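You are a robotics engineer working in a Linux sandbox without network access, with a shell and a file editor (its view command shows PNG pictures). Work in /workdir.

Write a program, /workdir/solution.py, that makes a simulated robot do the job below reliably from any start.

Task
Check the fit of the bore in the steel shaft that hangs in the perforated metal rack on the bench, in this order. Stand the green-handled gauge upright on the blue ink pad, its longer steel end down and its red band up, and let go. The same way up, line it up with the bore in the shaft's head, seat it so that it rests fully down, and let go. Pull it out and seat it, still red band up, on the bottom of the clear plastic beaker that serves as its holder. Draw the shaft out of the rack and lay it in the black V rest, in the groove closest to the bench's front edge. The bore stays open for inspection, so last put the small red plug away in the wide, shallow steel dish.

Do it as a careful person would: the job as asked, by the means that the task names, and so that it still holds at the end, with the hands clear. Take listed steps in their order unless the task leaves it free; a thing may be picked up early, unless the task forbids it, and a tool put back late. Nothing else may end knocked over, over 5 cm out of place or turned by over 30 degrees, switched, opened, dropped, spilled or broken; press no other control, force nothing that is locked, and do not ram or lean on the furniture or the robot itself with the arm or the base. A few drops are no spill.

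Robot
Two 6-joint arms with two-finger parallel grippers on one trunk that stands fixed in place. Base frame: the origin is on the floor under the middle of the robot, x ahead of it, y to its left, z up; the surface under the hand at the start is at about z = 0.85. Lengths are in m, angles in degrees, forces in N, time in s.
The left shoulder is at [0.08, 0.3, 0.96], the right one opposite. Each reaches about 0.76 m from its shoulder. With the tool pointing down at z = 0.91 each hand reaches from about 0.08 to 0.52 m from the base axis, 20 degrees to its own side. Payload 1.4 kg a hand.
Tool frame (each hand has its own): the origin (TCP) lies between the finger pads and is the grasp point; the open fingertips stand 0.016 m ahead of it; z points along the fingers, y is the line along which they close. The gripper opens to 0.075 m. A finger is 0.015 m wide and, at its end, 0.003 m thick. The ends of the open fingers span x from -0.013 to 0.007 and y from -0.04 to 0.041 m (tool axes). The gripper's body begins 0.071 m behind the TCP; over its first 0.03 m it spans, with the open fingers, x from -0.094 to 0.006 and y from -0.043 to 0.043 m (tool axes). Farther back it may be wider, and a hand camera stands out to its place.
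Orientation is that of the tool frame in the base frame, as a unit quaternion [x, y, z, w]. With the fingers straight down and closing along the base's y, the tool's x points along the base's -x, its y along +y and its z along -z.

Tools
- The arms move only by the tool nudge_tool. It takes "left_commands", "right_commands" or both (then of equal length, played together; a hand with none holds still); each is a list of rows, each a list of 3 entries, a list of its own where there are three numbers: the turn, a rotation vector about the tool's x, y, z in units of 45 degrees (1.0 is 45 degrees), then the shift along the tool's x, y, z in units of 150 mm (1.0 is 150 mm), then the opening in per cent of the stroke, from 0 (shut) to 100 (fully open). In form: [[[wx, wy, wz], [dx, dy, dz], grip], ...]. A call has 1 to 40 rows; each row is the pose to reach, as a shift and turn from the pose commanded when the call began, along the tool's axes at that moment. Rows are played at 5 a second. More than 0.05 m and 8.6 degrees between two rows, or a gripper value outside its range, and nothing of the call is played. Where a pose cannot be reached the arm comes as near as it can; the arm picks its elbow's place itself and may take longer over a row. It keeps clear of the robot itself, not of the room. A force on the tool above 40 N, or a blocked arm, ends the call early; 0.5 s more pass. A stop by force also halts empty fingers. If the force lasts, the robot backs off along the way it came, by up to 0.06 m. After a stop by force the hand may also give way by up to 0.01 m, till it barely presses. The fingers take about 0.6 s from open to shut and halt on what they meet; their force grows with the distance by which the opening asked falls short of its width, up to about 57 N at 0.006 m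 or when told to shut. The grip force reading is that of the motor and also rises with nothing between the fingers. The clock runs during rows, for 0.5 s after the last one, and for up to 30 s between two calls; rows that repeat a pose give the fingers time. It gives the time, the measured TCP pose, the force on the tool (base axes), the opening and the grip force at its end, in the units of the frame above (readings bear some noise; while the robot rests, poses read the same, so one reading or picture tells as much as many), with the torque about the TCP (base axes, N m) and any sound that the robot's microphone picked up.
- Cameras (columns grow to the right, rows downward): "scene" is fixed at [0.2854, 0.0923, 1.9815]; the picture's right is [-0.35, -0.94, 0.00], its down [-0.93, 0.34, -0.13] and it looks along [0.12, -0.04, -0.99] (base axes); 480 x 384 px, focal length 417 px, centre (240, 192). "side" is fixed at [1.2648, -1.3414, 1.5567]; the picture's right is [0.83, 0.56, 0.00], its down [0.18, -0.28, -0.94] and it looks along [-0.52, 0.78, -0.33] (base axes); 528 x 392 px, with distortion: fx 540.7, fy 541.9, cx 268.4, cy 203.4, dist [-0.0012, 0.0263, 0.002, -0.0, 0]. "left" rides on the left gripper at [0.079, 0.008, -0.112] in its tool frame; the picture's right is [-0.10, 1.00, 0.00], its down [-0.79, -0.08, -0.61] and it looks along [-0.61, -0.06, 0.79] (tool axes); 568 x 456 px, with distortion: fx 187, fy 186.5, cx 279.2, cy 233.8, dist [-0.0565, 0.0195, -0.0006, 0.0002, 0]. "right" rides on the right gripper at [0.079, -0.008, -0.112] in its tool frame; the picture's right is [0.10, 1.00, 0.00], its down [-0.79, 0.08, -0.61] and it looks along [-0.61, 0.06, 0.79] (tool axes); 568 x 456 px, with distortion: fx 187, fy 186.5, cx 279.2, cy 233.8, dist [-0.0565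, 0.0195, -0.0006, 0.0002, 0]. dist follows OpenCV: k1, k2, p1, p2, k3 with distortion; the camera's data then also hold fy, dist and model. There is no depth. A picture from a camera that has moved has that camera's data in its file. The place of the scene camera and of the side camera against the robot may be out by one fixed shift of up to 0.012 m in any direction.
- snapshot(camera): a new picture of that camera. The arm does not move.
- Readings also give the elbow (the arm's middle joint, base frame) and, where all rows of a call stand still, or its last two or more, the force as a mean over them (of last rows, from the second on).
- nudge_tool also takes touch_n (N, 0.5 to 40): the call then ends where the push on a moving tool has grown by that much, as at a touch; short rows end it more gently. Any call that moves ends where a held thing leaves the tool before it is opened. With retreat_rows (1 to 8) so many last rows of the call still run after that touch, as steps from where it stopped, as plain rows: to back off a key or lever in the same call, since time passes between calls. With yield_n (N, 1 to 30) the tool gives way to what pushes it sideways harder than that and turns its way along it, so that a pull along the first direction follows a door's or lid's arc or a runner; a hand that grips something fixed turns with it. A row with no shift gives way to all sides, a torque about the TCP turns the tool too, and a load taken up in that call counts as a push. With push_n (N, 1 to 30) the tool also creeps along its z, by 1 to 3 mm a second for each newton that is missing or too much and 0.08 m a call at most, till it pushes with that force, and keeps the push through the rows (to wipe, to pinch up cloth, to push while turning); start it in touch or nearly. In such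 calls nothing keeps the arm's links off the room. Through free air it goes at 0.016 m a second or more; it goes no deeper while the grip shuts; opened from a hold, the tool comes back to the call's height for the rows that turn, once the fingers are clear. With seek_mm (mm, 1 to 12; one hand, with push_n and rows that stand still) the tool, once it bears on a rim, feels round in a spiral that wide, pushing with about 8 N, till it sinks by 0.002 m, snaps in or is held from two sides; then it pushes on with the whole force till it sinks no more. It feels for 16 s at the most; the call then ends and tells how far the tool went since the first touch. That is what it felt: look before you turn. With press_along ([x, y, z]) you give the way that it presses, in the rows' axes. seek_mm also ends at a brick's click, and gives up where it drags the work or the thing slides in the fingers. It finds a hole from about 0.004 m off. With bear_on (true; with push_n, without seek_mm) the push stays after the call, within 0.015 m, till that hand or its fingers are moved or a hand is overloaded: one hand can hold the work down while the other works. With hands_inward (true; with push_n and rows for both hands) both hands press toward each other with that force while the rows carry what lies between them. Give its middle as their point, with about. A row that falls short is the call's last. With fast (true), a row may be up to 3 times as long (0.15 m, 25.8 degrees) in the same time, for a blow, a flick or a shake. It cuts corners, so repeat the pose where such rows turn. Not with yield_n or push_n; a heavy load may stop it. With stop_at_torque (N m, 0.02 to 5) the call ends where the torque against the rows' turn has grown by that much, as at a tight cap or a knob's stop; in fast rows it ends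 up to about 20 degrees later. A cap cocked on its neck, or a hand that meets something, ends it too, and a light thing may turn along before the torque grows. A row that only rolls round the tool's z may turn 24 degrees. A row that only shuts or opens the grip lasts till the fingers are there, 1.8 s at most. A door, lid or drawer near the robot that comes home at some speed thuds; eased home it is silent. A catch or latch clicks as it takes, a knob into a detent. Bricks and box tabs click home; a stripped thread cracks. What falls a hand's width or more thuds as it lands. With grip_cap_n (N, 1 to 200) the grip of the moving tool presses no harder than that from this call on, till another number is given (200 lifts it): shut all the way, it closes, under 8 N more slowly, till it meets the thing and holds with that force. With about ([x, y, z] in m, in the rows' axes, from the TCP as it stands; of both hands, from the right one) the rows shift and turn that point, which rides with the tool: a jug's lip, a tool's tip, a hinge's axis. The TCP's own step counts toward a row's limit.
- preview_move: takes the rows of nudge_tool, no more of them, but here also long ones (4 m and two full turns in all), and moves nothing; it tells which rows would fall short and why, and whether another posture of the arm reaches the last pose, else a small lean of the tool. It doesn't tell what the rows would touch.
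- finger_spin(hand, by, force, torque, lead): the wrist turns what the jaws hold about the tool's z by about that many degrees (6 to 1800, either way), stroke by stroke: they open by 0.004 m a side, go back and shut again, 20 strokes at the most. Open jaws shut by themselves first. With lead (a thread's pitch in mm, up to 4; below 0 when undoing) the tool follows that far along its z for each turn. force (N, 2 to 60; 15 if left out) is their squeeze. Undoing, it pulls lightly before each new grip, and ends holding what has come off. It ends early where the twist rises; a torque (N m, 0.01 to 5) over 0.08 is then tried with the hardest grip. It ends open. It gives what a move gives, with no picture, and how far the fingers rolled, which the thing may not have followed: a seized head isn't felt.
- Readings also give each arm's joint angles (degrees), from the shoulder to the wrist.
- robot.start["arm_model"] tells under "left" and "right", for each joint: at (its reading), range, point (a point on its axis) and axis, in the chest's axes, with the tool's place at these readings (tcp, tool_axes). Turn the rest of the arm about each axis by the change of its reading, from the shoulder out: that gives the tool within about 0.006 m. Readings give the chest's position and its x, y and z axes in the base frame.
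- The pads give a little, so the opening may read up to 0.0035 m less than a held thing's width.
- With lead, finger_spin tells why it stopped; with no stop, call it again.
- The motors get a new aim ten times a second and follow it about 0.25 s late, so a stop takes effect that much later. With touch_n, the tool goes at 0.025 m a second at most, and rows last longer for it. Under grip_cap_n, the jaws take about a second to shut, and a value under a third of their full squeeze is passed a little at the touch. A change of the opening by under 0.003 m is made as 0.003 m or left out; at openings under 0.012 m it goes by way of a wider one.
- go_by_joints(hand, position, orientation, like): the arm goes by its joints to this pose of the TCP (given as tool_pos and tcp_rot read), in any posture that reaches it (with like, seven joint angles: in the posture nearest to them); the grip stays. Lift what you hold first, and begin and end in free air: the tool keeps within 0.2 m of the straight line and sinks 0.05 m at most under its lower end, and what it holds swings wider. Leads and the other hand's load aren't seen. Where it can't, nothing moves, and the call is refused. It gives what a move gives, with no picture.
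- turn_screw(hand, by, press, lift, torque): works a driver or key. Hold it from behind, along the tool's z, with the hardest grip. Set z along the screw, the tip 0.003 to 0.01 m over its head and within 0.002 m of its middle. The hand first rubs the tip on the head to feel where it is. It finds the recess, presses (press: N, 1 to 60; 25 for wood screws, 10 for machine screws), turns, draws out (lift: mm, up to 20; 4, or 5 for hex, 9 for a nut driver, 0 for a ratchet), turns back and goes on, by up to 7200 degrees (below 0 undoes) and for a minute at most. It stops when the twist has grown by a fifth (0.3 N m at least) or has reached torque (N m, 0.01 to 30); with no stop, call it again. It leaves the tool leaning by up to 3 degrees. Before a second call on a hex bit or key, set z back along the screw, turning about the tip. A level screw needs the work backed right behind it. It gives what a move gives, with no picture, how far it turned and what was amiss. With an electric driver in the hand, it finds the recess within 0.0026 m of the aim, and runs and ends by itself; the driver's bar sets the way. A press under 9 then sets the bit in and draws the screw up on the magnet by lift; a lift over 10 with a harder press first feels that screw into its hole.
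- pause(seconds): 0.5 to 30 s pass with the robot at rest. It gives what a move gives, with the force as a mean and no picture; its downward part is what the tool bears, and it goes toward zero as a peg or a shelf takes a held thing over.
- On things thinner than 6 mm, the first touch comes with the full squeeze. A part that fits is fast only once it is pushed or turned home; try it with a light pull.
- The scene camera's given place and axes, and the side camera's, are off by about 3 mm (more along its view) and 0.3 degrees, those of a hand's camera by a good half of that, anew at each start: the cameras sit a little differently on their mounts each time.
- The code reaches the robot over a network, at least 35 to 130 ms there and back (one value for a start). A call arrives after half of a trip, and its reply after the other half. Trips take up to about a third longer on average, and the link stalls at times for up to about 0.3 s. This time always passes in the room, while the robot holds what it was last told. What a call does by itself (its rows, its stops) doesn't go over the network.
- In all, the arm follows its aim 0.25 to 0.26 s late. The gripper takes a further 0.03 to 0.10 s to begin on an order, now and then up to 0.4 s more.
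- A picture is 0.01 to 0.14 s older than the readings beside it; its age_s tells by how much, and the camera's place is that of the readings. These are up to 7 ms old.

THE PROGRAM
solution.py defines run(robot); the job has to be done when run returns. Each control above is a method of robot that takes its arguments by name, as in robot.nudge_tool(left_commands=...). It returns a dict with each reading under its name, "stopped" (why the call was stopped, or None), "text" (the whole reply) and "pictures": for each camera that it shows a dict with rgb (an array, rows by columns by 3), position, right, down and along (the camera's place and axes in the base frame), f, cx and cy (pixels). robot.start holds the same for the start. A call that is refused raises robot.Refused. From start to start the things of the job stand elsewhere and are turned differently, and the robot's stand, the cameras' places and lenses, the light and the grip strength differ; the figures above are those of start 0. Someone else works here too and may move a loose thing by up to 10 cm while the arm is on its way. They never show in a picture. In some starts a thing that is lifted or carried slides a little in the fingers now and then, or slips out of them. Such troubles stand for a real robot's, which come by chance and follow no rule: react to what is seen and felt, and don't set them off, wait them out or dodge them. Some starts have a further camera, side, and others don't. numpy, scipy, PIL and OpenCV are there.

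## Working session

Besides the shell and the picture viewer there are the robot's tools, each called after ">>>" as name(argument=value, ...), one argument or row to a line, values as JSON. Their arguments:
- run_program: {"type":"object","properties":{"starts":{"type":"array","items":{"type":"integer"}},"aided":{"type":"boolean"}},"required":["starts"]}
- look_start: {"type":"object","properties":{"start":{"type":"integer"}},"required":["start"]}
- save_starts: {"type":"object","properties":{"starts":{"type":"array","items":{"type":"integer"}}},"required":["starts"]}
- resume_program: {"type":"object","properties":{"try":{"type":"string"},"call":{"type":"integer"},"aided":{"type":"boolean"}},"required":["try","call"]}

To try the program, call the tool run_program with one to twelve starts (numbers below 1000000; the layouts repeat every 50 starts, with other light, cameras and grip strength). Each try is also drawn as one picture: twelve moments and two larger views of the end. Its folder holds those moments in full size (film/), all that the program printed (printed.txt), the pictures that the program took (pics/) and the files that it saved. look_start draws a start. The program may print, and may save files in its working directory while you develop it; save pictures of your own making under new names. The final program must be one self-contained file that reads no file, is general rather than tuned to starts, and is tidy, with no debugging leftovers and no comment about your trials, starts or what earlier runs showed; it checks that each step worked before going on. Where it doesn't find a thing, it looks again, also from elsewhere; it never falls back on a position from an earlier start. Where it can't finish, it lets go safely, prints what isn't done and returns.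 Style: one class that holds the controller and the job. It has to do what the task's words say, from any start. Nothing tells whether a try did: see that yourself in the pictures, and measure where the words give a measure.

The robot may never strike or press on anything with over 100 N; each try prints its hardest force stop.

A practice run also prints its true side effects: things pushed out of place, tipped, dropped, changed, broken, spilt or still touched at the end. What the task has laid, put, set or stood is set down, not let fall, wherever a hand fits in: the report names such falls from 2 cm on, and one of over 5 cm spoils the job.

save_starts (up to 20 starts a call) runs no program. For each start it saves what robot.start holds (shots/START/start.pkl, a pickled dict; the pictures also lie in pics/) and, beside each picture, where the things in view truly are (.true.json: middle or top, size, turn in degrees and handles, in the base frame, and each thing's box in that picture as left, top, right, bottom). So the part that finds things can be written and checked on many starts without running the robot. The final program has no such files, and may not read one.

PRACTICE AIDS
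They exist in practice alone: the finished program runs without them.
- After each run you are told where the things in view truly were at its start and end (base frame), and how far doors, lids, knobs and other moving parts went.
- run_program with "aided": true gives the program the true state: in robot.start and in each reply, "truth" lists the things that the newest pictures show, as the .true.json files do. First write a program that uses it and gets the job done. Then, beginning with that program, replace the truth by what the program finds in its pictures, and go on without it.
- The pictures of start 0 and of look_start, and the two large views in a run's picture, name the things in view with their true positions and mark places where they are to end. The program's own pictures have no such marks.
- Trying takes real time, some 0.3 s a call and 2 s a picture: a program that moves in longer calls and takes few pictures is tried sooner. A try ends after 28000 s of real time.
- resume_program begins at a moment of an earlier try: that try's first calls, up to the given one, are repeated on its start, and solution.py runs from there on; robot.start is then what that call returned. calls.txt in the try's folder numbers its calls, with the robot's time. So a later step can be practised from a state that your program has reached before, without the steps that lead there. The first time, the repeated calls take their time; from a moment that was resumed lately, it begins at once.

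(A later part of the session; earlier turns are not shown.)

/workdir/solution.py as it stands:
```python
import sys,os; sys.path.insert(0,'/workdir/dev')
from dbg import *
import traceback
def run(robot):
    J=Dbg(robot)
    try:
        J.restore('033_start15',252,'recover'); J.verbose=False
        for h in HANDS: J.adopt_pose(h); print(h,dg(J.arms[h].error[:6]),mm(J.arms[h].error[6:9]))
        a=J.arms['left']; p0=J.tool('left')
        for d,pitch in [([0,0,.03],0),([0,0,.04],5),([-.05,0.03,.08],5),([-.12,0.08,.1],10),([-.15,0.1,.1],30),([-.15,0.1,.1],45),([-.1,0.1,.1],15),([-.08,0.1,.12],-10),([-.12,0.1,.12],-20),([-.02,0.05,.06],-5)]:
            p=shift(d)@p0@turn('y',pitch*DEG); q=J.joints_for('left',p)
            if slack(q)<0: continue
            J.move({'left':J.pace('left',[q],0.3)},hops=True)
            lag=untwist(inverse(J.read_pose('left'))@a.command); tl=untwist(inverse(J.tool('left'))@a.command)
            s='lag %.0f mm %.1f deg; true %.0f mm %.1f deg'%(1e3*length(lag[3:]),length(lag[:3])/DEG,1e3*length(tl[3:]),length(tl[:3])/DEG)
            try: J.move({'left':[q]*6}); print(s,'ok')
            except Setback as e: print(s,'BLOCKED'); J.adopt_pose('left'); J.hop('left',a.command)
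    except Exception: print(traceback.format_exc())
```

```bash
cd /workdir; grep -v '!!' runs/035_start15/log.txt | cut -c1-200; for r in runs/03[23]_*; do echo -n "$(basename $r) "; grep -a " sight True" $r/log.txt | sed -n '4p;8p' | sed 's/.*err \(\[[^]]*\]\).*/\1/; s/  */ /g' | tr '\n' ' '; echo; done
```

```text
left [-0.26  0.82 -1.41  7.14 -1.22  0.19] [25.3 -7.1 -9.4]
right [-0.56  0.14 -0.52 -3.01 -1.   -0.38] [-12.4  -1.2  -2.4]
lag 58 mm 7.3 deg; true 104 mm 13.9 deg BLOCKED
lag 56 mm 7.0 deg; true 100 mm 13.7 deg BLOCKED
lag 49 mm 7.5 deg; true 93 mm 14.2 deg BLOCKED
lag 37 mm 5.9 deg; true 80 mm 12.5 deg ok
lag 41 mm 6.1 deg; true 77 mm 12.7 deg ok
lag 21 mm 4.2 deg; true 53 mm 10.8 deg ok
lag 42 mm 6.8 deg; true 84 mm 13.4 deg BLOCKED
lag 26 mm 5.2 deg; true 76 mm 11.8 deg BLOCKED
lag 39 mm 6.1 deg; true 91 mm 12.7 deg BLOCKED
lag 33 mm 5.4 deg; true 80 mm 12.0 deg ok
032_start12 [-0.1 0.46 -0.06 1.28 -1.69 -0.17] [ 0.26 0.93 -0.09 -0.21 -0.94 4.87] 
032_start20 [ 0.47 0.06 -0.12 0.35 1.2 3.95] [ 0.53 0.08 -0.11 0.33 1.16 3.94] 
032_start38 [-0.33 0.08 0.04 2.72 -2.65 -1.91] [-0.28 0.08 0.06 2.7 -2.65 -1.94] 
032_start47 [ 0.06 0.31 -0.42 -2.9 0.79 0.78] 
032_start5 [ 0.07 0.2 -0.22 1.17 0.67 0.67] [ 0.9 -0.29 0.29 0.64 2.5 -0.95] 
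032_start7 [ 0.26 0.29 -0.28 1.13 0.73 -0.38] [ 0.38 0.33 -0.34 1.14 0.77 -0.34] 
033_start1 [-0.04 0.27 -0.17 0.87 1.6 -5.15] [-0.1 0.13 -0.19 -0.96 -1.16 -0.78] 
033_start15 [-0.23 0.72 -0.1 5.94 -1.2 0.21] [-0.12 0.78 -0.17 5.91 -1.12 0.27] 
033_start2 [ 0.03 0.24 -0.18 1.29 -0.71 -1.11] [ 0.06 0.21 -0.16 1.26 -0.72 -1.09] 
033_start4 [ 0.18 0.3 -0.14 3.9 0.32 -0.33] [ 0.31 0.3 -0.17 3.91 0.36 -0.3 ] 
033_start47 [ 0.01 0.3 -0.53 -2.79 0.75 0.77] [ 0.06 0.32 -0.48 -2.86 0.79 0.83] 
033_start6 [ 0.35 0.32 -0.18 -0.42 1.01 1.53] [ 0.45 0.43 -0.5 -0.29 1.08 1.62] 
033_start8 [-0.15 0.21 -0.23 0.08 -1.3 -1.46] [ 0.46 0.24 0.31 4.11 1.21 -1.7 ] 
033_start9 [ 0.28 0.25 -0.09 2.4 -0.21 1.05] [ 0.31 0.24 -0.08 2.4 -0.15 1.08] 
```

```bash
cd /workdir; cp dev/drive_full.py solution.py; cat solution.py; wc -l src/*.py; cat src/d_motion.py
```

```text
import sys,os; sys.path.insert(0,'/workdir/dev')
from dbg import *
import traceback
def run(robot):
    job.ROUNDS=6
    J=Dbg(robot)
    try: J.work()
    except Exception: print(traceback.format_exc())
    print('END real %.0f'%(time.time()-J.t0))
  228 src/a_geometry.py
  163 src/b_things.py
  375 src/c_vision.py
  322 src/d_motion.py
  201 src/e_survey.py
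  151 src/f_plan.py
  280 src/g_job.py
 1720 total


class Setback(Exception):
    """A step went wrong; the job looks at the bench again and takes it up afresh."""


class BoreCheck:
    """The controller of both arms, and the job."""

    def __init__(self, robot):
        self.robot = robot
        self.readings = robot.start
        self.random = np.random.default_rng(0)
        self.holes = None
        self.scene_fix = np.eye(4)
        self.things = {}
        self.seats = {}
        self.unseen = set()
        self.done = set()
        self.setbacks = 0
        self.arms = {}
        chest = np.array(robot.start["chest position"])
        for hand, side in HANDS.items():
            self.arms[hand] = Record(
                foot=shift(chest + [0.06, 0.3 * side, 0]), error=ERROR_MEAN.copy(), sightings=[],
                bias=np.zeros(6), drag=np.zeros(6), weight=0.0, centre=np.eye(4), opening=STROKE,
                load=None, way_out=None)
            self.adopt_pose(hand)

    # Where the arms are.

    def read_pose(self, hand):
        """The tool's pose as the motors tell it."""
        pose = shift(self.readings[hand + "_tool_pos"])
        pose[:3, :3] = Rotation.from_quat(self.readings[hand + "_tcp_rot"]).as_matrix()
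        return pose

    def read_joints(self, hand):
        return solve_joints(inverse(self.arms[hand].foot) @ self.read_pose(hand))

    def pose_at(self, hand, joints, error=None):
        """The tool's true pose at these joint readings."""
        error = self.arms[hand].error if error is None else error
        return shift(error[6:9]) @ self.arms[hand].foot @ links(joints + error[:6])[-1]

    def tool(self, hand):
        return self.pose_at(hand, self.read_joints(hand))

    def joints_for(self, hand, pose):
        """The joint readings at which the tool truly has this pose."""
        arm = self.arms[hand]
        return solve_joints(inverse(shift(arm.error[6:9]) @ arm.foot) @ pose) - arm.error[:6]

    def gap(self, hand):
        return self.readings[hand + "_finger_gap"]

    # Moving.

    def command_for(self, hand, joints, bias, drag, weight):
        """The poses to ask for, so that the soft joints come to rest at these angles.

        The drag tells, from -1 to 1, which way each joint has turned last.
        """
        frames = links(joints)
        axes = np.stack([frame[..., :3, k] for frame, k in zip(frames, (2, 1, 1, 1, 0, 2))], -2)
        centre = place(frames[-1] @ self.arms[hand].centre)
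        levers = np.stack([centre - place(frame) for frame in frames[:6]], -2)
        sag = np.cross(axes, levers)[..., 2] * np.asarray(weight)[..., None] / JOINT_STIFFNESS
        lead = bias + sag + drag * (JOINT_DRAG + LOAD_DRAG * np.abs(sag))
        return self.arms[hand].foot @ links(within_range(joints + lead))[-1]

    def adopt_pose(self, hand):
        """Takes the arm's present pose as its aim."""
        arm = self.arms[hand]
        arm.aim, arm.bias, arm.drag = self.read_joints(hand), np.zeros(6), np.zeros(6)
        arm.command = self.command_for(hand, arm.aim, arm.bias, arm.drag, arm.weight)

    def call(self, control, **arguments):
        """Works one of the robot's controls; a refusal or an early stop is a setback."""
        try:
            reply = getattr(self.robot, control)(**arguments)
        except self.robot.Refused as refusal:
            raise Setback(f"{control} was refused: {refusal}") from None
        if "left_tool_pos" in reply:
            self.readings = reply
        if reply.get("stopped") or any("out of reach" in key for key in reply):
            raise Setback(f"a move ended early: {reply.get('stopped') or 'out of reach'}")
        for hand, arm in self.arms.items():
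            if arm.load and self.gap(hand) < EMPTY_GAP:
                raise Setback(f"the {arm.load.name} has left the {hand} hand")
        return reply

    def hop(self, hand, command):
        """Commands one pose outright."""
        self.arms[hand].command = command
        self.call("go_by_joints", hand=hand, position=place(command).tolist(),
                  orientation=Rotation.from_matrix(command[:3, :3]).as_quat().tolist(),
                  like=list(self.readings[hand + "_joint angles"]))

    def nudge(self, plans):
        """Commands rows of poses, and the fingers' opening, for one hand or both."""
        commands = {}
        for hand, poses in plans.items():
            arm = self.arms[hand]
            commands[hand + "_commands"] = [
                [(row[:3] / (45 * DEG)).tolist(), (row[3:] / 0.15).tolist(),
                 float(100 * arm.opening / STROKE)]
                for row in untwist(inverse(arm.command) @ poses)]
            arm.command = poses[-1]
        self.call("nudge_tool", **commands)

    def move(self, paths, weights=None, hops=False):
        """Plays rows of joint angles, while the weight that each hand bears changes evenly.

        Rows of nudge_tool take a heavy load's sag for a blocked arm, so such a load hops.
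        """
        count, plans = max(map(len, paths.values())), {}
        for hand, path in paths.items():
            arm = self.arms[hand]
            if slack(np.array(path)).min() < -3 * DEG:
                raise Setback(f"the {hand} arm can't reach")
            path = within_range(np.vstack([path] + [path[-1]] * (count - len(path))))
            biases, drags = [], []
            for step in np.diff(np.vstack([arm.aim, path]), axis=0):
                arm.drag = np.clip(arm.drag + step / (0.25 * DEG), -1, 1)
                arm.bias = arm.bias * np.exp(-np.abs(step) / (15 * DEG))
                biases.append(arm.bias)
                drags.append(arm.drag)
            loads = np.linspace(arm.weight, (weights or {}).get(hand, arm.weight), count + 1)
            plans[hand] = self.command_for(hand, path, np.array(biases), np.array(drags), loads[1:])
            arm.aim, arm.weight, hops = path[-1], loads[-1], hops or loads[-1] > LIGHT_LOAD
        if hops:
            for row, hand in itertools.product(range(count), plans):
                self.hop(hand, plans[hand][row])
        else:
            for first in range(0, count, 40):
                self.nudge({hand: poses[first:first + 40] for hand, poses in plans.items()})

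    def pace(self, hand, path, speed):
        """Rows along a way of joint angles, eased at both ends, at a speed in m/s at most."""
        path = np.vstack([self.arms[hand].aim, path])
        marks = np.linspace(0, len(path) - 1, 12 * len(path) - 11)
        path = np.column_stack([np.interp(marks, range(len(path)), column) for column in path.T])
        poses = links(path)[-1]
        steps = untwist(inverse(poses[:-1]) @ poses[1:])
        turning = np.maximum(length(steps[:, :3]), np.abs(np.diff(path, axis=0)).max(1))
        rows = np.r_[0, np.cumsum(np.maximum(length(steps[:, 3:]) / (speed / 5),
                                             turning / min(5.5 * DEG, speed * 0.9)) + 1e-9)]
        count = int(np.ceil(rows[-1])) + (2 if rows[-1] > 2 else 0)
        ease = np.minimum(1, np.minimum(np.arange(1, count + 1), np.arange(count, 0, -1)) / 3)
        marks = np.cumsum(ease) / ease.sum() * rows[-1]
        return np.column_stack([np.interp(marks, rows, column) for column in path.T])

    def glide(self, hand, poses, speed=0.05):
        """Takes the tool through one or more poses on straight lines."""
        poses = [self.pose_at(hand, self.arms[hand].aim), *np.reshape(poses, (-1, 4, 4))]
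        path = self.joints_for(hand, np.vstack([between(first, last, 8)
                                                for first, last in zip(poses, poses[1:])]))
        self.move({hand: self.pace(hand, path, speed)})

    def bear(self, weights, rows=5):
        """Lets hands take up or give up weight, in newtons, where they are."""
        self.move({hand: [self.arms[hand].aim] * rows for hand in weights}, weights)

    def miss(self, hand):
        """How far the tool rests from where it was sent."""
        return place(self.tool(hand)) - place(self.pose_at(hand, self.arms[hand].aim))

    def settle(self, hand, across=0.0015, height=0.004, tries=6):
        """Corrects the command in free air until the tool rests where it was sent."""
        arm = self.arms[hand]
        for _ in range(tries):
            miss, joints = self.miss(hand), self.read_joints(hand)
            if length(miss[:2]) < across and abs(miss[2]) < height:
                return
            goal, arm.aim = arm.aim, joints
            arm.bias = arm.bias + 0.6 * np.clip(goal - joints, -2 * DEG, 2 * DEG)
            self.move({hand: [goal] * (1 if arm.weight > LIGHT_LOAD else 2)})

    def open_to(self, hand, opening):
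        """Sets the fingers' opening and gives them time."""
        self.arms[hand].opening = opening
        self.nudge({hand: np.array([self.arms[hand].command] * 3)})

    # Keeping clear.

    def obstacles(self, ignore=()):
        """The furniture, and the things that no hand holds."""
        solids = [box((-1, -2, 0), (2, 2, BENCH)), box((-1, -0.15, 0), (0.13, 0.15, 3)),
                  box((-1, -0.5, 0), (0.13, 0.5, 0.92))]
        if self.holes is None:
            return solids + [box((0.5, -2, 0), (2, 2, 1.05))]
        (front, right, _), (back, left, _) = self.holes.min(0), self.holes.max(0)
        solids += [box((front - 0.057, right - 0.06, 0), (back + 0.06, left + 0.06, RACK_TOP)),
                   box((front - 0.057, right - 0.085, 0), (back, right, BENCH + 0.012)),
                   box((front - 0.075, left + 0.07, 0), (2, 2, 0.96)),
                   box((front + 0.02, left + 0.09, 0), (2, 2, 1.5)),
                   box((front + 0.18, -2, 0), (2, right, 1.0))]
        held = [arm.load.name for arm in self.arms.values() if arm.load]
        for name, pose in self.things.items():
            if name not in held and name not in ignore:
                solids += solids_of(name, pose)
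        return solids

    def balls(self, hand, joints, gap, load=None):
        arm = self.arms[hand]
        if load:
            load = balls_of(load.name, inverse(load.grip))
        centres, radii = arm_balls(joints + arm.error[:6], gap, load)
        return centres + place(arm.foot) + arm.error[6:9], radii

    def clearance(self, hand, joints, gap, solids, load=None, other=True):
        """The room that an arm has at each set of joint angles; the fingertips need less."""
        centres, radii = self.balls(hand, joints, gap, load)
        room = distance_to(solids, centres)
        if other:
            arm = self.arms[OTHER[hand]]
            others, sizes = self.balls(OTHER[hand], self.read_joints(OTHER[hand]),
                                       self.gap(OTHER[hand]), arm.load if other == "laden" else None)
            room = np.minimum(room, apart(centres, others, sizes))
        return ((room - radii) / np.clip(radii / 0.009, 0.3, 1)).min(-1)

    def route(self, hand, goal):
        """Joint angles that lead round all obstacles to the goal."""
        arm, solids = self.arms[hand], self.obstacles()

        def room(joints):
            return self.clearance(hand, joints, self.gap(hand), solids, arm.load, "laden")

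        ends = np.array([arm.aim, goal])
        at_ends = room(ends) - 0.003

        def free(joints):
            allowed = at_ends + 0.06 * np.abs(joints[:, None] - ends).max(-1)
            return room(joints) > np.minimum(allowed.min(1), 0.025)

        for scatter in (0.2, 0.35, 0.5):
            share = np.clip(self.random.uniform(-0.3, 1.3, (120, 1)), 0, 1)
            nodes = ends[0] + share * (ends[1] - ends[0]) + scatter * self.random.random((120, 1)) \
                * (self.random.standard_normal((120, 6)) * 0.7 + [0, -1, -0.7, 0.7, 0, 0])
            nodes = nodes[slack(nodes) > 0]
            nodes = np.vstack([ends, nodes[free(nodes)]])
            spans = length((nodes[:, None] - nodes) * [1, 1, 0.8, 0.5, 0.4, 0.25])
            queue, reached = [(0.0, 0.0, (0,))], set()
            while queue:
                _, cost, path = heapq.heappop(queue)
                if path[-1] in reached:
                    continue
                if len(path) > 1:
                    first, last = nodes[list(path[-2:])]
                    count = 2 + int(np.abs(last - first).max() / (1.5 * DEG))
                    if not free(np.linspace(first, last, count)).all():
                        continue
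                if path[-1] == 1:
                    return nodes[list(path[1:])]
                reached.add(path[-1])
                for node in set(range(len(nodes))) - reached:
                    further = cost + spans[path[-1], node] + 0.05
                    heapq.heappush(queue, (further + spans[node, 1], further, path + (node,)))
        raise Setback(f"the {hand} arm has no free way")

    def travel(self, hand, pose):
        """Takes the tool to a pose by a free way."""
        speed = 0.1 if self.arms[hand].load else 0.16
        self.move({hand: self.pace(hand, self.route(hand, self.joints_for(hand, pose)), speed)})

    def park(self, hand):
        side = HANDS[hand]
        pose = aim([0.28, 0.56 * side, 1.15], 50 * DEG * side, 45 * DEG)
        if length(place(self.tool(hand)) - place(pose)) > 0.04:
            self.travel(hand, pose)

    # Looking.

    def look(self, camera):
        """A new picture, with the camera's true pose as far as it is known."""
        view = new_view(self.call("snapshot", camera=camera)["pictures"][camera])
        view.camera = camera
        if camera in HANDS:
            view.joints = self.read_joints(camera)
            view.mount = inverse(self.arms[camera].foot @ links(view.joints)[-1]) @ view.pose
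            view.pose = self.arms[camera].mount = view.mount
            for side in (1, -1):
                finger = (FINGER_HULL + [0, self.gap(camera) / 2, 0]) * [1, side, 1]
                cv2.fillConvexPoly(view.free, cv2.convexHull(
                    project(view, finger).astype(np.int32)), 0)
            view.free[int(project(view, np.array(BODY_EDGE))[1]):] = 0
            view.pose = self.camera_pose(view, self.arms[camera].error)
        else:
            view.pose = self.scene_fix @ view.pose
        for hand in set(HANDS) - {camera}:
            centres, radii = self.balls(hand, self.read_joints(hand), self.gap(hand))
            depths = np.maximum((centres - place(view.pose)) @ axis_of(view.pose), 0.03)
            for pixel, size in zip(project(view, centres), radii / depths * view.focal[0]):
                cv2.circle(view.free, (int(pixel[0]), int(pixel[1])), int(1.15 * size + 2), 0, -1)
        for hand, arm in self.arms.items():
            if arm.load:
                self.things[arm.load.name] = self.tool(hand) @ inverse(arm.load.grip)
        return view

    def camera_pose(self, view, error):
        return self.pose_at(view.camera, view.joints, error) @ view.mount @ twist(error[9:])

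    def sight(self, view):
        """Fixes a hand's view on the rack's holes and calibrates that arm with it."""
        arm = self.arms[view.camera]
        spread = np.r_[[DEG] * 3, [0.004] * 3] * (3.0, 1.5, 0.7)[min(len(arm.sightings), 2)]
        pivot = place(self.pose_at(view.camera, view.joints))
        pose, quality = sight_rack(view, self.holes, pivot, spread)
        if quality < 0.3:
            return False
        view.pose = pose
        arm.sightings.append(Record(camera=view.camera, joints=view.joints, mount=view.mount,
                                    pose=pose))

        def misses(error):
            return np.concatenate(
                [untwist(inverse(seen.pose) @ self.camera_pose(seen, error)) / SIGHTING_SPREAD
                 for seen in arm.sightings] + [(error - ERROR_MEAN) / ERROR_SPREAD])
        arm.error = least_squares(misses, arm.error, x_scale=ERROR_SPREAD, loss="soft_l1",
                                  f_scale=2).x
        return True
```

```bash
cd /workdir; cat src/g_job.py
```

```text
    # Handling things.

    def spun(self, stance):
        """The present grip, spun about the thing's axis to face as the stance does."""
        grip = self.arms[stance.hand].load.grip
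        spin = np.arctan2(*stance.hold[1::-1, 1]) - np.arctan2(*grip[1::-1, 1])
        return turn("z", spin) @ grip

    def measure_load(self, hand, views):
        """Finds how the thing really sits in the fingers, where it may have slid."""
        load, quality = self.arms[hand].load, 0.0
        for spread in (0, 0, 0, 5, 3, 4), (1, 5, 1, 5, 2, 4), (2, 15, 2, 15, 4, 12):
            quality = self.track(load.name, views, spread, self.tool(hand), 1.15 * quality) or quality
        if not quality:
            raise Setback(f"the {load.name} isn't seen in the {hand} hand")
        load.grip, load.width = inverse(self.things[load.name]) @ self.tool(hand), self.gap(hand)

    def slide(self, hand, way):
        """Takes a load out of its seat (way 1) or into it (-1), and tells how far short it ends.

        Each stride starts from where the tool has got to.  Where the load sticks, the push grows
        by some newtons; in a snug fit it is also rocked about its foot, wider and wider, and goes
        on at the lean that has set it free.
        """
        arm = self.arms[hand]
        poses, snug = arm.way_out.poses[::way], arm.way_out.kind == "bore"
        poses = np.vstack([between(first, last, 40) for first, last in zip(poses, poses[1:])])
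        marks = way * poses[:, 2, 3]
        done = farthest = way * self.tool(hand)[2, 3]
        foot = shift(place(inverse(arm.load.grip)))
        closing = np.array([0, 1, 0, 0, 0, 0])
        across = np.r_[np.cross(closing[:3], arm.load.grip[2, :3]), 0, 0, 0]
        lean, stuck, push = np.zeros(6), 0, 1.0 * snug
        while marks[-1] - done > 0.003 and stuck < (44 if snug else 5 + 2 * way):
            rock = snug * 0.18 * DEG * (stuck % 22) * (np.cos(stuck) * closing
                                                       + 0.6 * np.sin(stuck) * across)
            stride = min(np.searchsorted(marks, done + (0.004 if snug else 0.02)), len(poses) - 1)
            goal = poses[stride] @ foot @ twist(lean + rock) @ inverse(foot)
            arm.aim = self.read_joints(hand)
            self.move({hand: [self.joints_for(hand, goal)]},
                      {hand: WEIGHTS[arm.load.name][0] + way * push}, hops=True)
            done = way * self.tool(hand)[2, 3]
            if done > farthest + 0.002:
                lean, stuck, push = lean + rock, 0, max(0.6 * push, snug)
            else:
                stuck, push = stuck + 1, min(push + (0.3 if snug else 0.9), 5.5)
            farthest = max(farthest, done)
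        return marks[-1] - done

    def enter_bore(self, hand, grip):
        """Dips the gauge's end aslant into the bore, draws it against the wall and rights it."""
        arm, mouth = self.arms[hand], self.things["shaft"] @ lift(BORE_MOUTH[1][0])
        bearing = np.arctan2(*(place(arm.foot) - place(mouth))[1::-1])
        toward = shift(place(mouth)) @ turn("z", bearing)
        corners = [toward @ shift([x, 0, z]) @ turn("y", lean * DEG) @ inverse(toward) @ mouth @ grip
                   for x, z, lean in BORE_ENTRY]
        self.glide(hand, corners[0])
        self.settle(hand, 0.001, 0.003)
        for first, last in zip(corners, corners[1:]):
            self.move({hand: self.joints_for(hand, between(first, last, 7))},
                      {hand: WEIGHTS["gauge"][0] - 1.2 * (last is not corners[1])})

    def let_go(self, hand, gap):
        """Opens the fingers and draws them back."""
        arm = self.arms[hand]
        arm.load = arm.way_out = None
        self.open_to(hand, min(gap, STROKE))
        back = self.pose_at(hand, arm.aim) @ lift(-BACK_OFF * np.linspace(1, 0, 5))
        self.glide(hand, back[np.argmax(slack(self.joints_for(hand, back)) > 0)], 0.06)

    def grasp(self, name, stance):
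        """Goes to a thing, looks at it again from there, and shuts the fingers on it."""
        hand, arm, kind = stance.hand, self.arms[stance.hand], stance.site.kind
        before, arm.opening = self.things[name], stance.gap
        spin = np.arctan2(*(inverse(before) @ stance.site.path[0])[1::-1, 0])
        hold = turn("z", spin) @ stance.hold
        self.travel(hand, before @ hold @ lift(-BACK_OFF))
        self.settle(hand)
        lying = abs(before[2, 2]) < 0.5
        spread = {"air": (3, 3, 0, 5, 5, 4), "beaker": (3, 3, 0, 5, 5, 1)}.get(
            kind, (0, 0, 4 * lying, 5, 5, 1))
        if not self.track(name, [self.look(hand)], spread):
            raise Setback(f"the {name} isn't where it was")
        self.glide(hand, [self.things[name] @ hold @ lift(-0.02), self.things[name] @ hold], 0.04)
        self.settle(hand, 0.002, 0.003, 2)
        self.open_to(hand, 0.0)
        if abs(self.gap(hand) - stance.width) > 0.006:
            raise Setback(f"the fingers missed the {name}")
        pose = inverse(self.tool(hand)) @ self.things[name]
        pose[1, 3] = 0
        arm.load = Record(name=name, grip=inverse(pose), width=stance.width, lean=stance.lean,
                          source=stance.site)
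        arm.centre = pose @ lift(WEIGHTS[name][1])

    def take(self, name, stance):
        """Takes a thing from where it rests and lifts it clear."""
        hand, arm = stance.hand, self.arms[stance.hand]
        self.park(OTHER[hand])
        self.grasp(name, stance)
        path = stance.site.path
        arm.way_out = Record(poses=path @ inverse(path[0]) @ self.tool(hand), kind=stance.site.kind)
        self.bear({hand: WEIGHTS[name][0]})
        self.seats[name] = None
        self.draw_out(hand)

    def draw_out(self, hand):
        """Lifts a load out of its seat; one that sticks is let down again."""
        arm = self.arms[hand]
        name = arm.load.name
        if self.slide(hand, 1) > 0.008:
            self.slide(hand, -1)
            self.bear({hand: 0.0})
            self.let_go(hand, self.gap(hand) + 0.03)
            raise Setback(f"the {name} doesn't come free")
        arm.way_out = None
        self.bear({hand: WEIGHTS[name][0]}, 2)

    def hand_over(self, name, giving, taking):
        """Passes a thing from one hand to the other."""
        giver, taker = giving.hand, taking.hand
        self.travel(giver, giving.site.path[0] @ self.spun(giving))
        self.settle(giver)
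        self.things[name] = self.tool(giver) @ inverse(self.arms[giver].load.grip)
        self.grasp(name, taking)
        self.arms[taker].load.source = self.arms[giver].load.source
        self.bear({giver: 0.0, taker: min(WEIGHTS[name][0], LIGHT_LOAD)})
        self.let_go(giver, giving.gap)
        self.park(giver)
        self.bear({taker: WEIGHTS[name][0]}, 2)

    def bore_views(self, hand, point):
        """Pictures of a point over the shaft from different sides, each fixed on the shaft."""
        views = [self.look(hand)]
        for _ in range(2):
            across = np.cross(place(views[-1].pose) - point, [0, 0, 1])
            views += self.watch(OTHER[hand], point, (15, 25), across)
        self.park(OTHER[hand])
        views = [view for view in views if self.anchor(view, "shaft")]
        if len(views) < 2:
            raise Setback("the shaft's head isn't seen")
        return views

    def line_up(self, name, stance):
        """Brings a held thing over its seat, and in line with it by what the pictures show."""
        hand, kind, bearer = stance.hand, stance.site.kind, stance.site.bearer
        self.park(OTHER[hand])
        above = lift(np.array([0.02, 0.01, 0.0])) @ stance.site.path[-1] @ self.spun(stance)
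        self.travel(hand, above[np.argmax(slack(self.joints_for(hand, above)) > 0)])
        for _ in range(3):
            self.settle(hand)
            if kind == "bore":
                views = self.bore_views(hand, place(stance.site.path[-1]))
            else:
                views = [self.look(hand), self.look("scene")]
            if bearer not in (None, "shaft"):
                self.confirm(bearer, views, (0, 0, 2 * (kind == "pad"), 4, 4, 0))
                stance.site = self.target(kind)
            self.measure_load(hand, views)
            top, pose = stance.site.path[-1], self.things[name]
            self.glide(hand, lift(0.004) @ top @ self.spun(stance))
            if (length((place(pose) - place(top))[:2]) < 0.008
                    and axis_of(pose) @ axis_of(top) > np.cos(4 * DEG)):
                break
        self.settle(hand, 0.001, 0.006)

    def set_down(self, name, stance):
        """Lowers a thing till its seat bears it, lets go, and looks whether it rests there."""
        hand, arm, kind = stance.hand, self.arms[stance.hand], stance.site.kind
        arm.way_out = Record(poses=stance.site.path @ self.spun(stance), kind=kind)
        if kind == "bore":
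            self.enter_bore(hand, self.spun(stance))
        if self.slide(hand, -1) > 0.01:
            raise Setback(f"the {name} doesn't go down")
        self.bear({hand: -1.0})
        self.bear({hand: 0.0})
        self.things[name], self.seats[name] = stance.site.path[0], kind
        self.done |= {kind} & {step[1] for step in self.steps_left()[:1]}
        self.let_go(hand, stance.gap)
        views = [self.look(hand), self.look("scene")]
        self.confirm(name, views, (0, 0, 0, 4, 4, 3))
        if self.seat_of(name) != kind:
            raise Setback(f"the {name} doesn't rest in its place")
        self.things[name][2, 3] = stance.site.path[0][2, 3]

    def advance(self, name, stances):
        """Does the next part of a plan."""
        if not stances:
            raise Setback(f"no grip serves to move the {name}")
        if not self.holder(name):
            self.take(name, stances[0])
        elif len(stances) == 4:
            self.hand_over(name, *stances[1:3])
        else:
            self.line_up(name, stances[1])
            self.set_down(name, stances[1])

    def bring(self, name, kind):
        """Brings a thing to a seat; where no grip serves both ends, it is put down on the way."""
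        for thing in {name, SEATS[kind].bearer} & self.unseen:
            raise Setback(f"the {thing} isn't seen")
        for _ in range(7):
            cost, stances = self.plan(name, [self.target(kind)])
            detour = DETOUR_COST + self.least_cost(name, self.target(kind))
            if cost > detour:
                further, aside = self.plan_aside(name)
                stances = aside if further + detour < cost else stances
            self.advance(name, stances)
            if self.seats[name] == kind:
                return
        raise Setback(f"the {name} doesn't get to its place")

    # The job.

    def recover(self):
        """Takes stock of what the hands hold, and gets both out of the cameras' way."""
        for hand in sorted(HANDS, key=lambda hand: self.arms[hand].weight):
            arm, other = self.arms[hand], self.arms[OTHER[hand]]
            if other.load and self.gap(OTHER[hand]) > EMPTY_GAP:
                arm.load = None
            elif arm.load and self.gap(hand) < EMPTY_GAP:
                self.things[arm.load.name], arm.load = arm.load.source.path[0], None
        for hand, arm in self.arms.items():
            arm.weight = min(WEIGHTS[arm.load.name][0], arm.weight) if arm.load else 0.0
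            self.adopt_pose(hand)
            self.hop(hand, arm.command)
        for hand, arm in self.arms.items():
            room = self.clearance(hand, arm.aim, self.gap(hand), self.obstacles(), other="laden")
            if not arm.load and (room < 0.02 or arm.opening == 0):
                self.let_go(hand, max(self.gap(hand) + 0.02, arm.opening))
        for hand in sorted(HANDS, key=lambda hand: bool(self.arms[hand].load)):
            arm = self.arms[hand]
            if not arm.load:
                self.park(hand)
                continue
            self.bear({hand: WEIGHTS[arm.load.name][0]}, 3)
            if arm.way_out is not None:
                self.draw_out(hand)
            stance = self.cheapest(hand, [air_site(arm.load.name, [x, y * HANDS[hand], 1.08])
                                          for x in (0.36, 0.42, 0.48) for y in (0.6, 0.66)])
            if stance:
                self.travel(hand, stance.site.path[0] @ self.spun(stance))

    def steps_left(self):
        return [step for step in STEPS if step[1] not in self.done]

    def work(self):
        """Does the steps in their order, and looks the bench over before, after and in trouble."""
        for attempt in range(ROUNDS):
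            try:
                if attempt == 0:
                    self.wake()
                self.recover()
                self.survey()
                if not self.steps_left() and not self.unseen & set(HOLDS):
                    print("All steps are done.")
                    return
                for name, kind, _ in self.steps_left():
                    self.bring(name, kind)
            except Setback as setback:
                print(f"Setback: {setback}.")
                self.setbacks += 1
        self.give_up()

    def give_up(self):
        """Sets down what the hands hold, clears the bench and tells what isn't done."""
        for _ in range(3):
            try:
                self.recover()
                for name in filter(self.holder, HOLDS):
                    while self.holder(name):
                        self.advance(name, self.plan_aside(name)[1])
                    self.recover()
                break
            except Setback as setback:
                print(f"Setback: {setback}.")
        for _, _, words in self.steps_left():
            print(f"Not done: {words}.")
        for name in self.unseen & set(HOLDS):
            print(f"Not seen at the end: the {name}.")
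```

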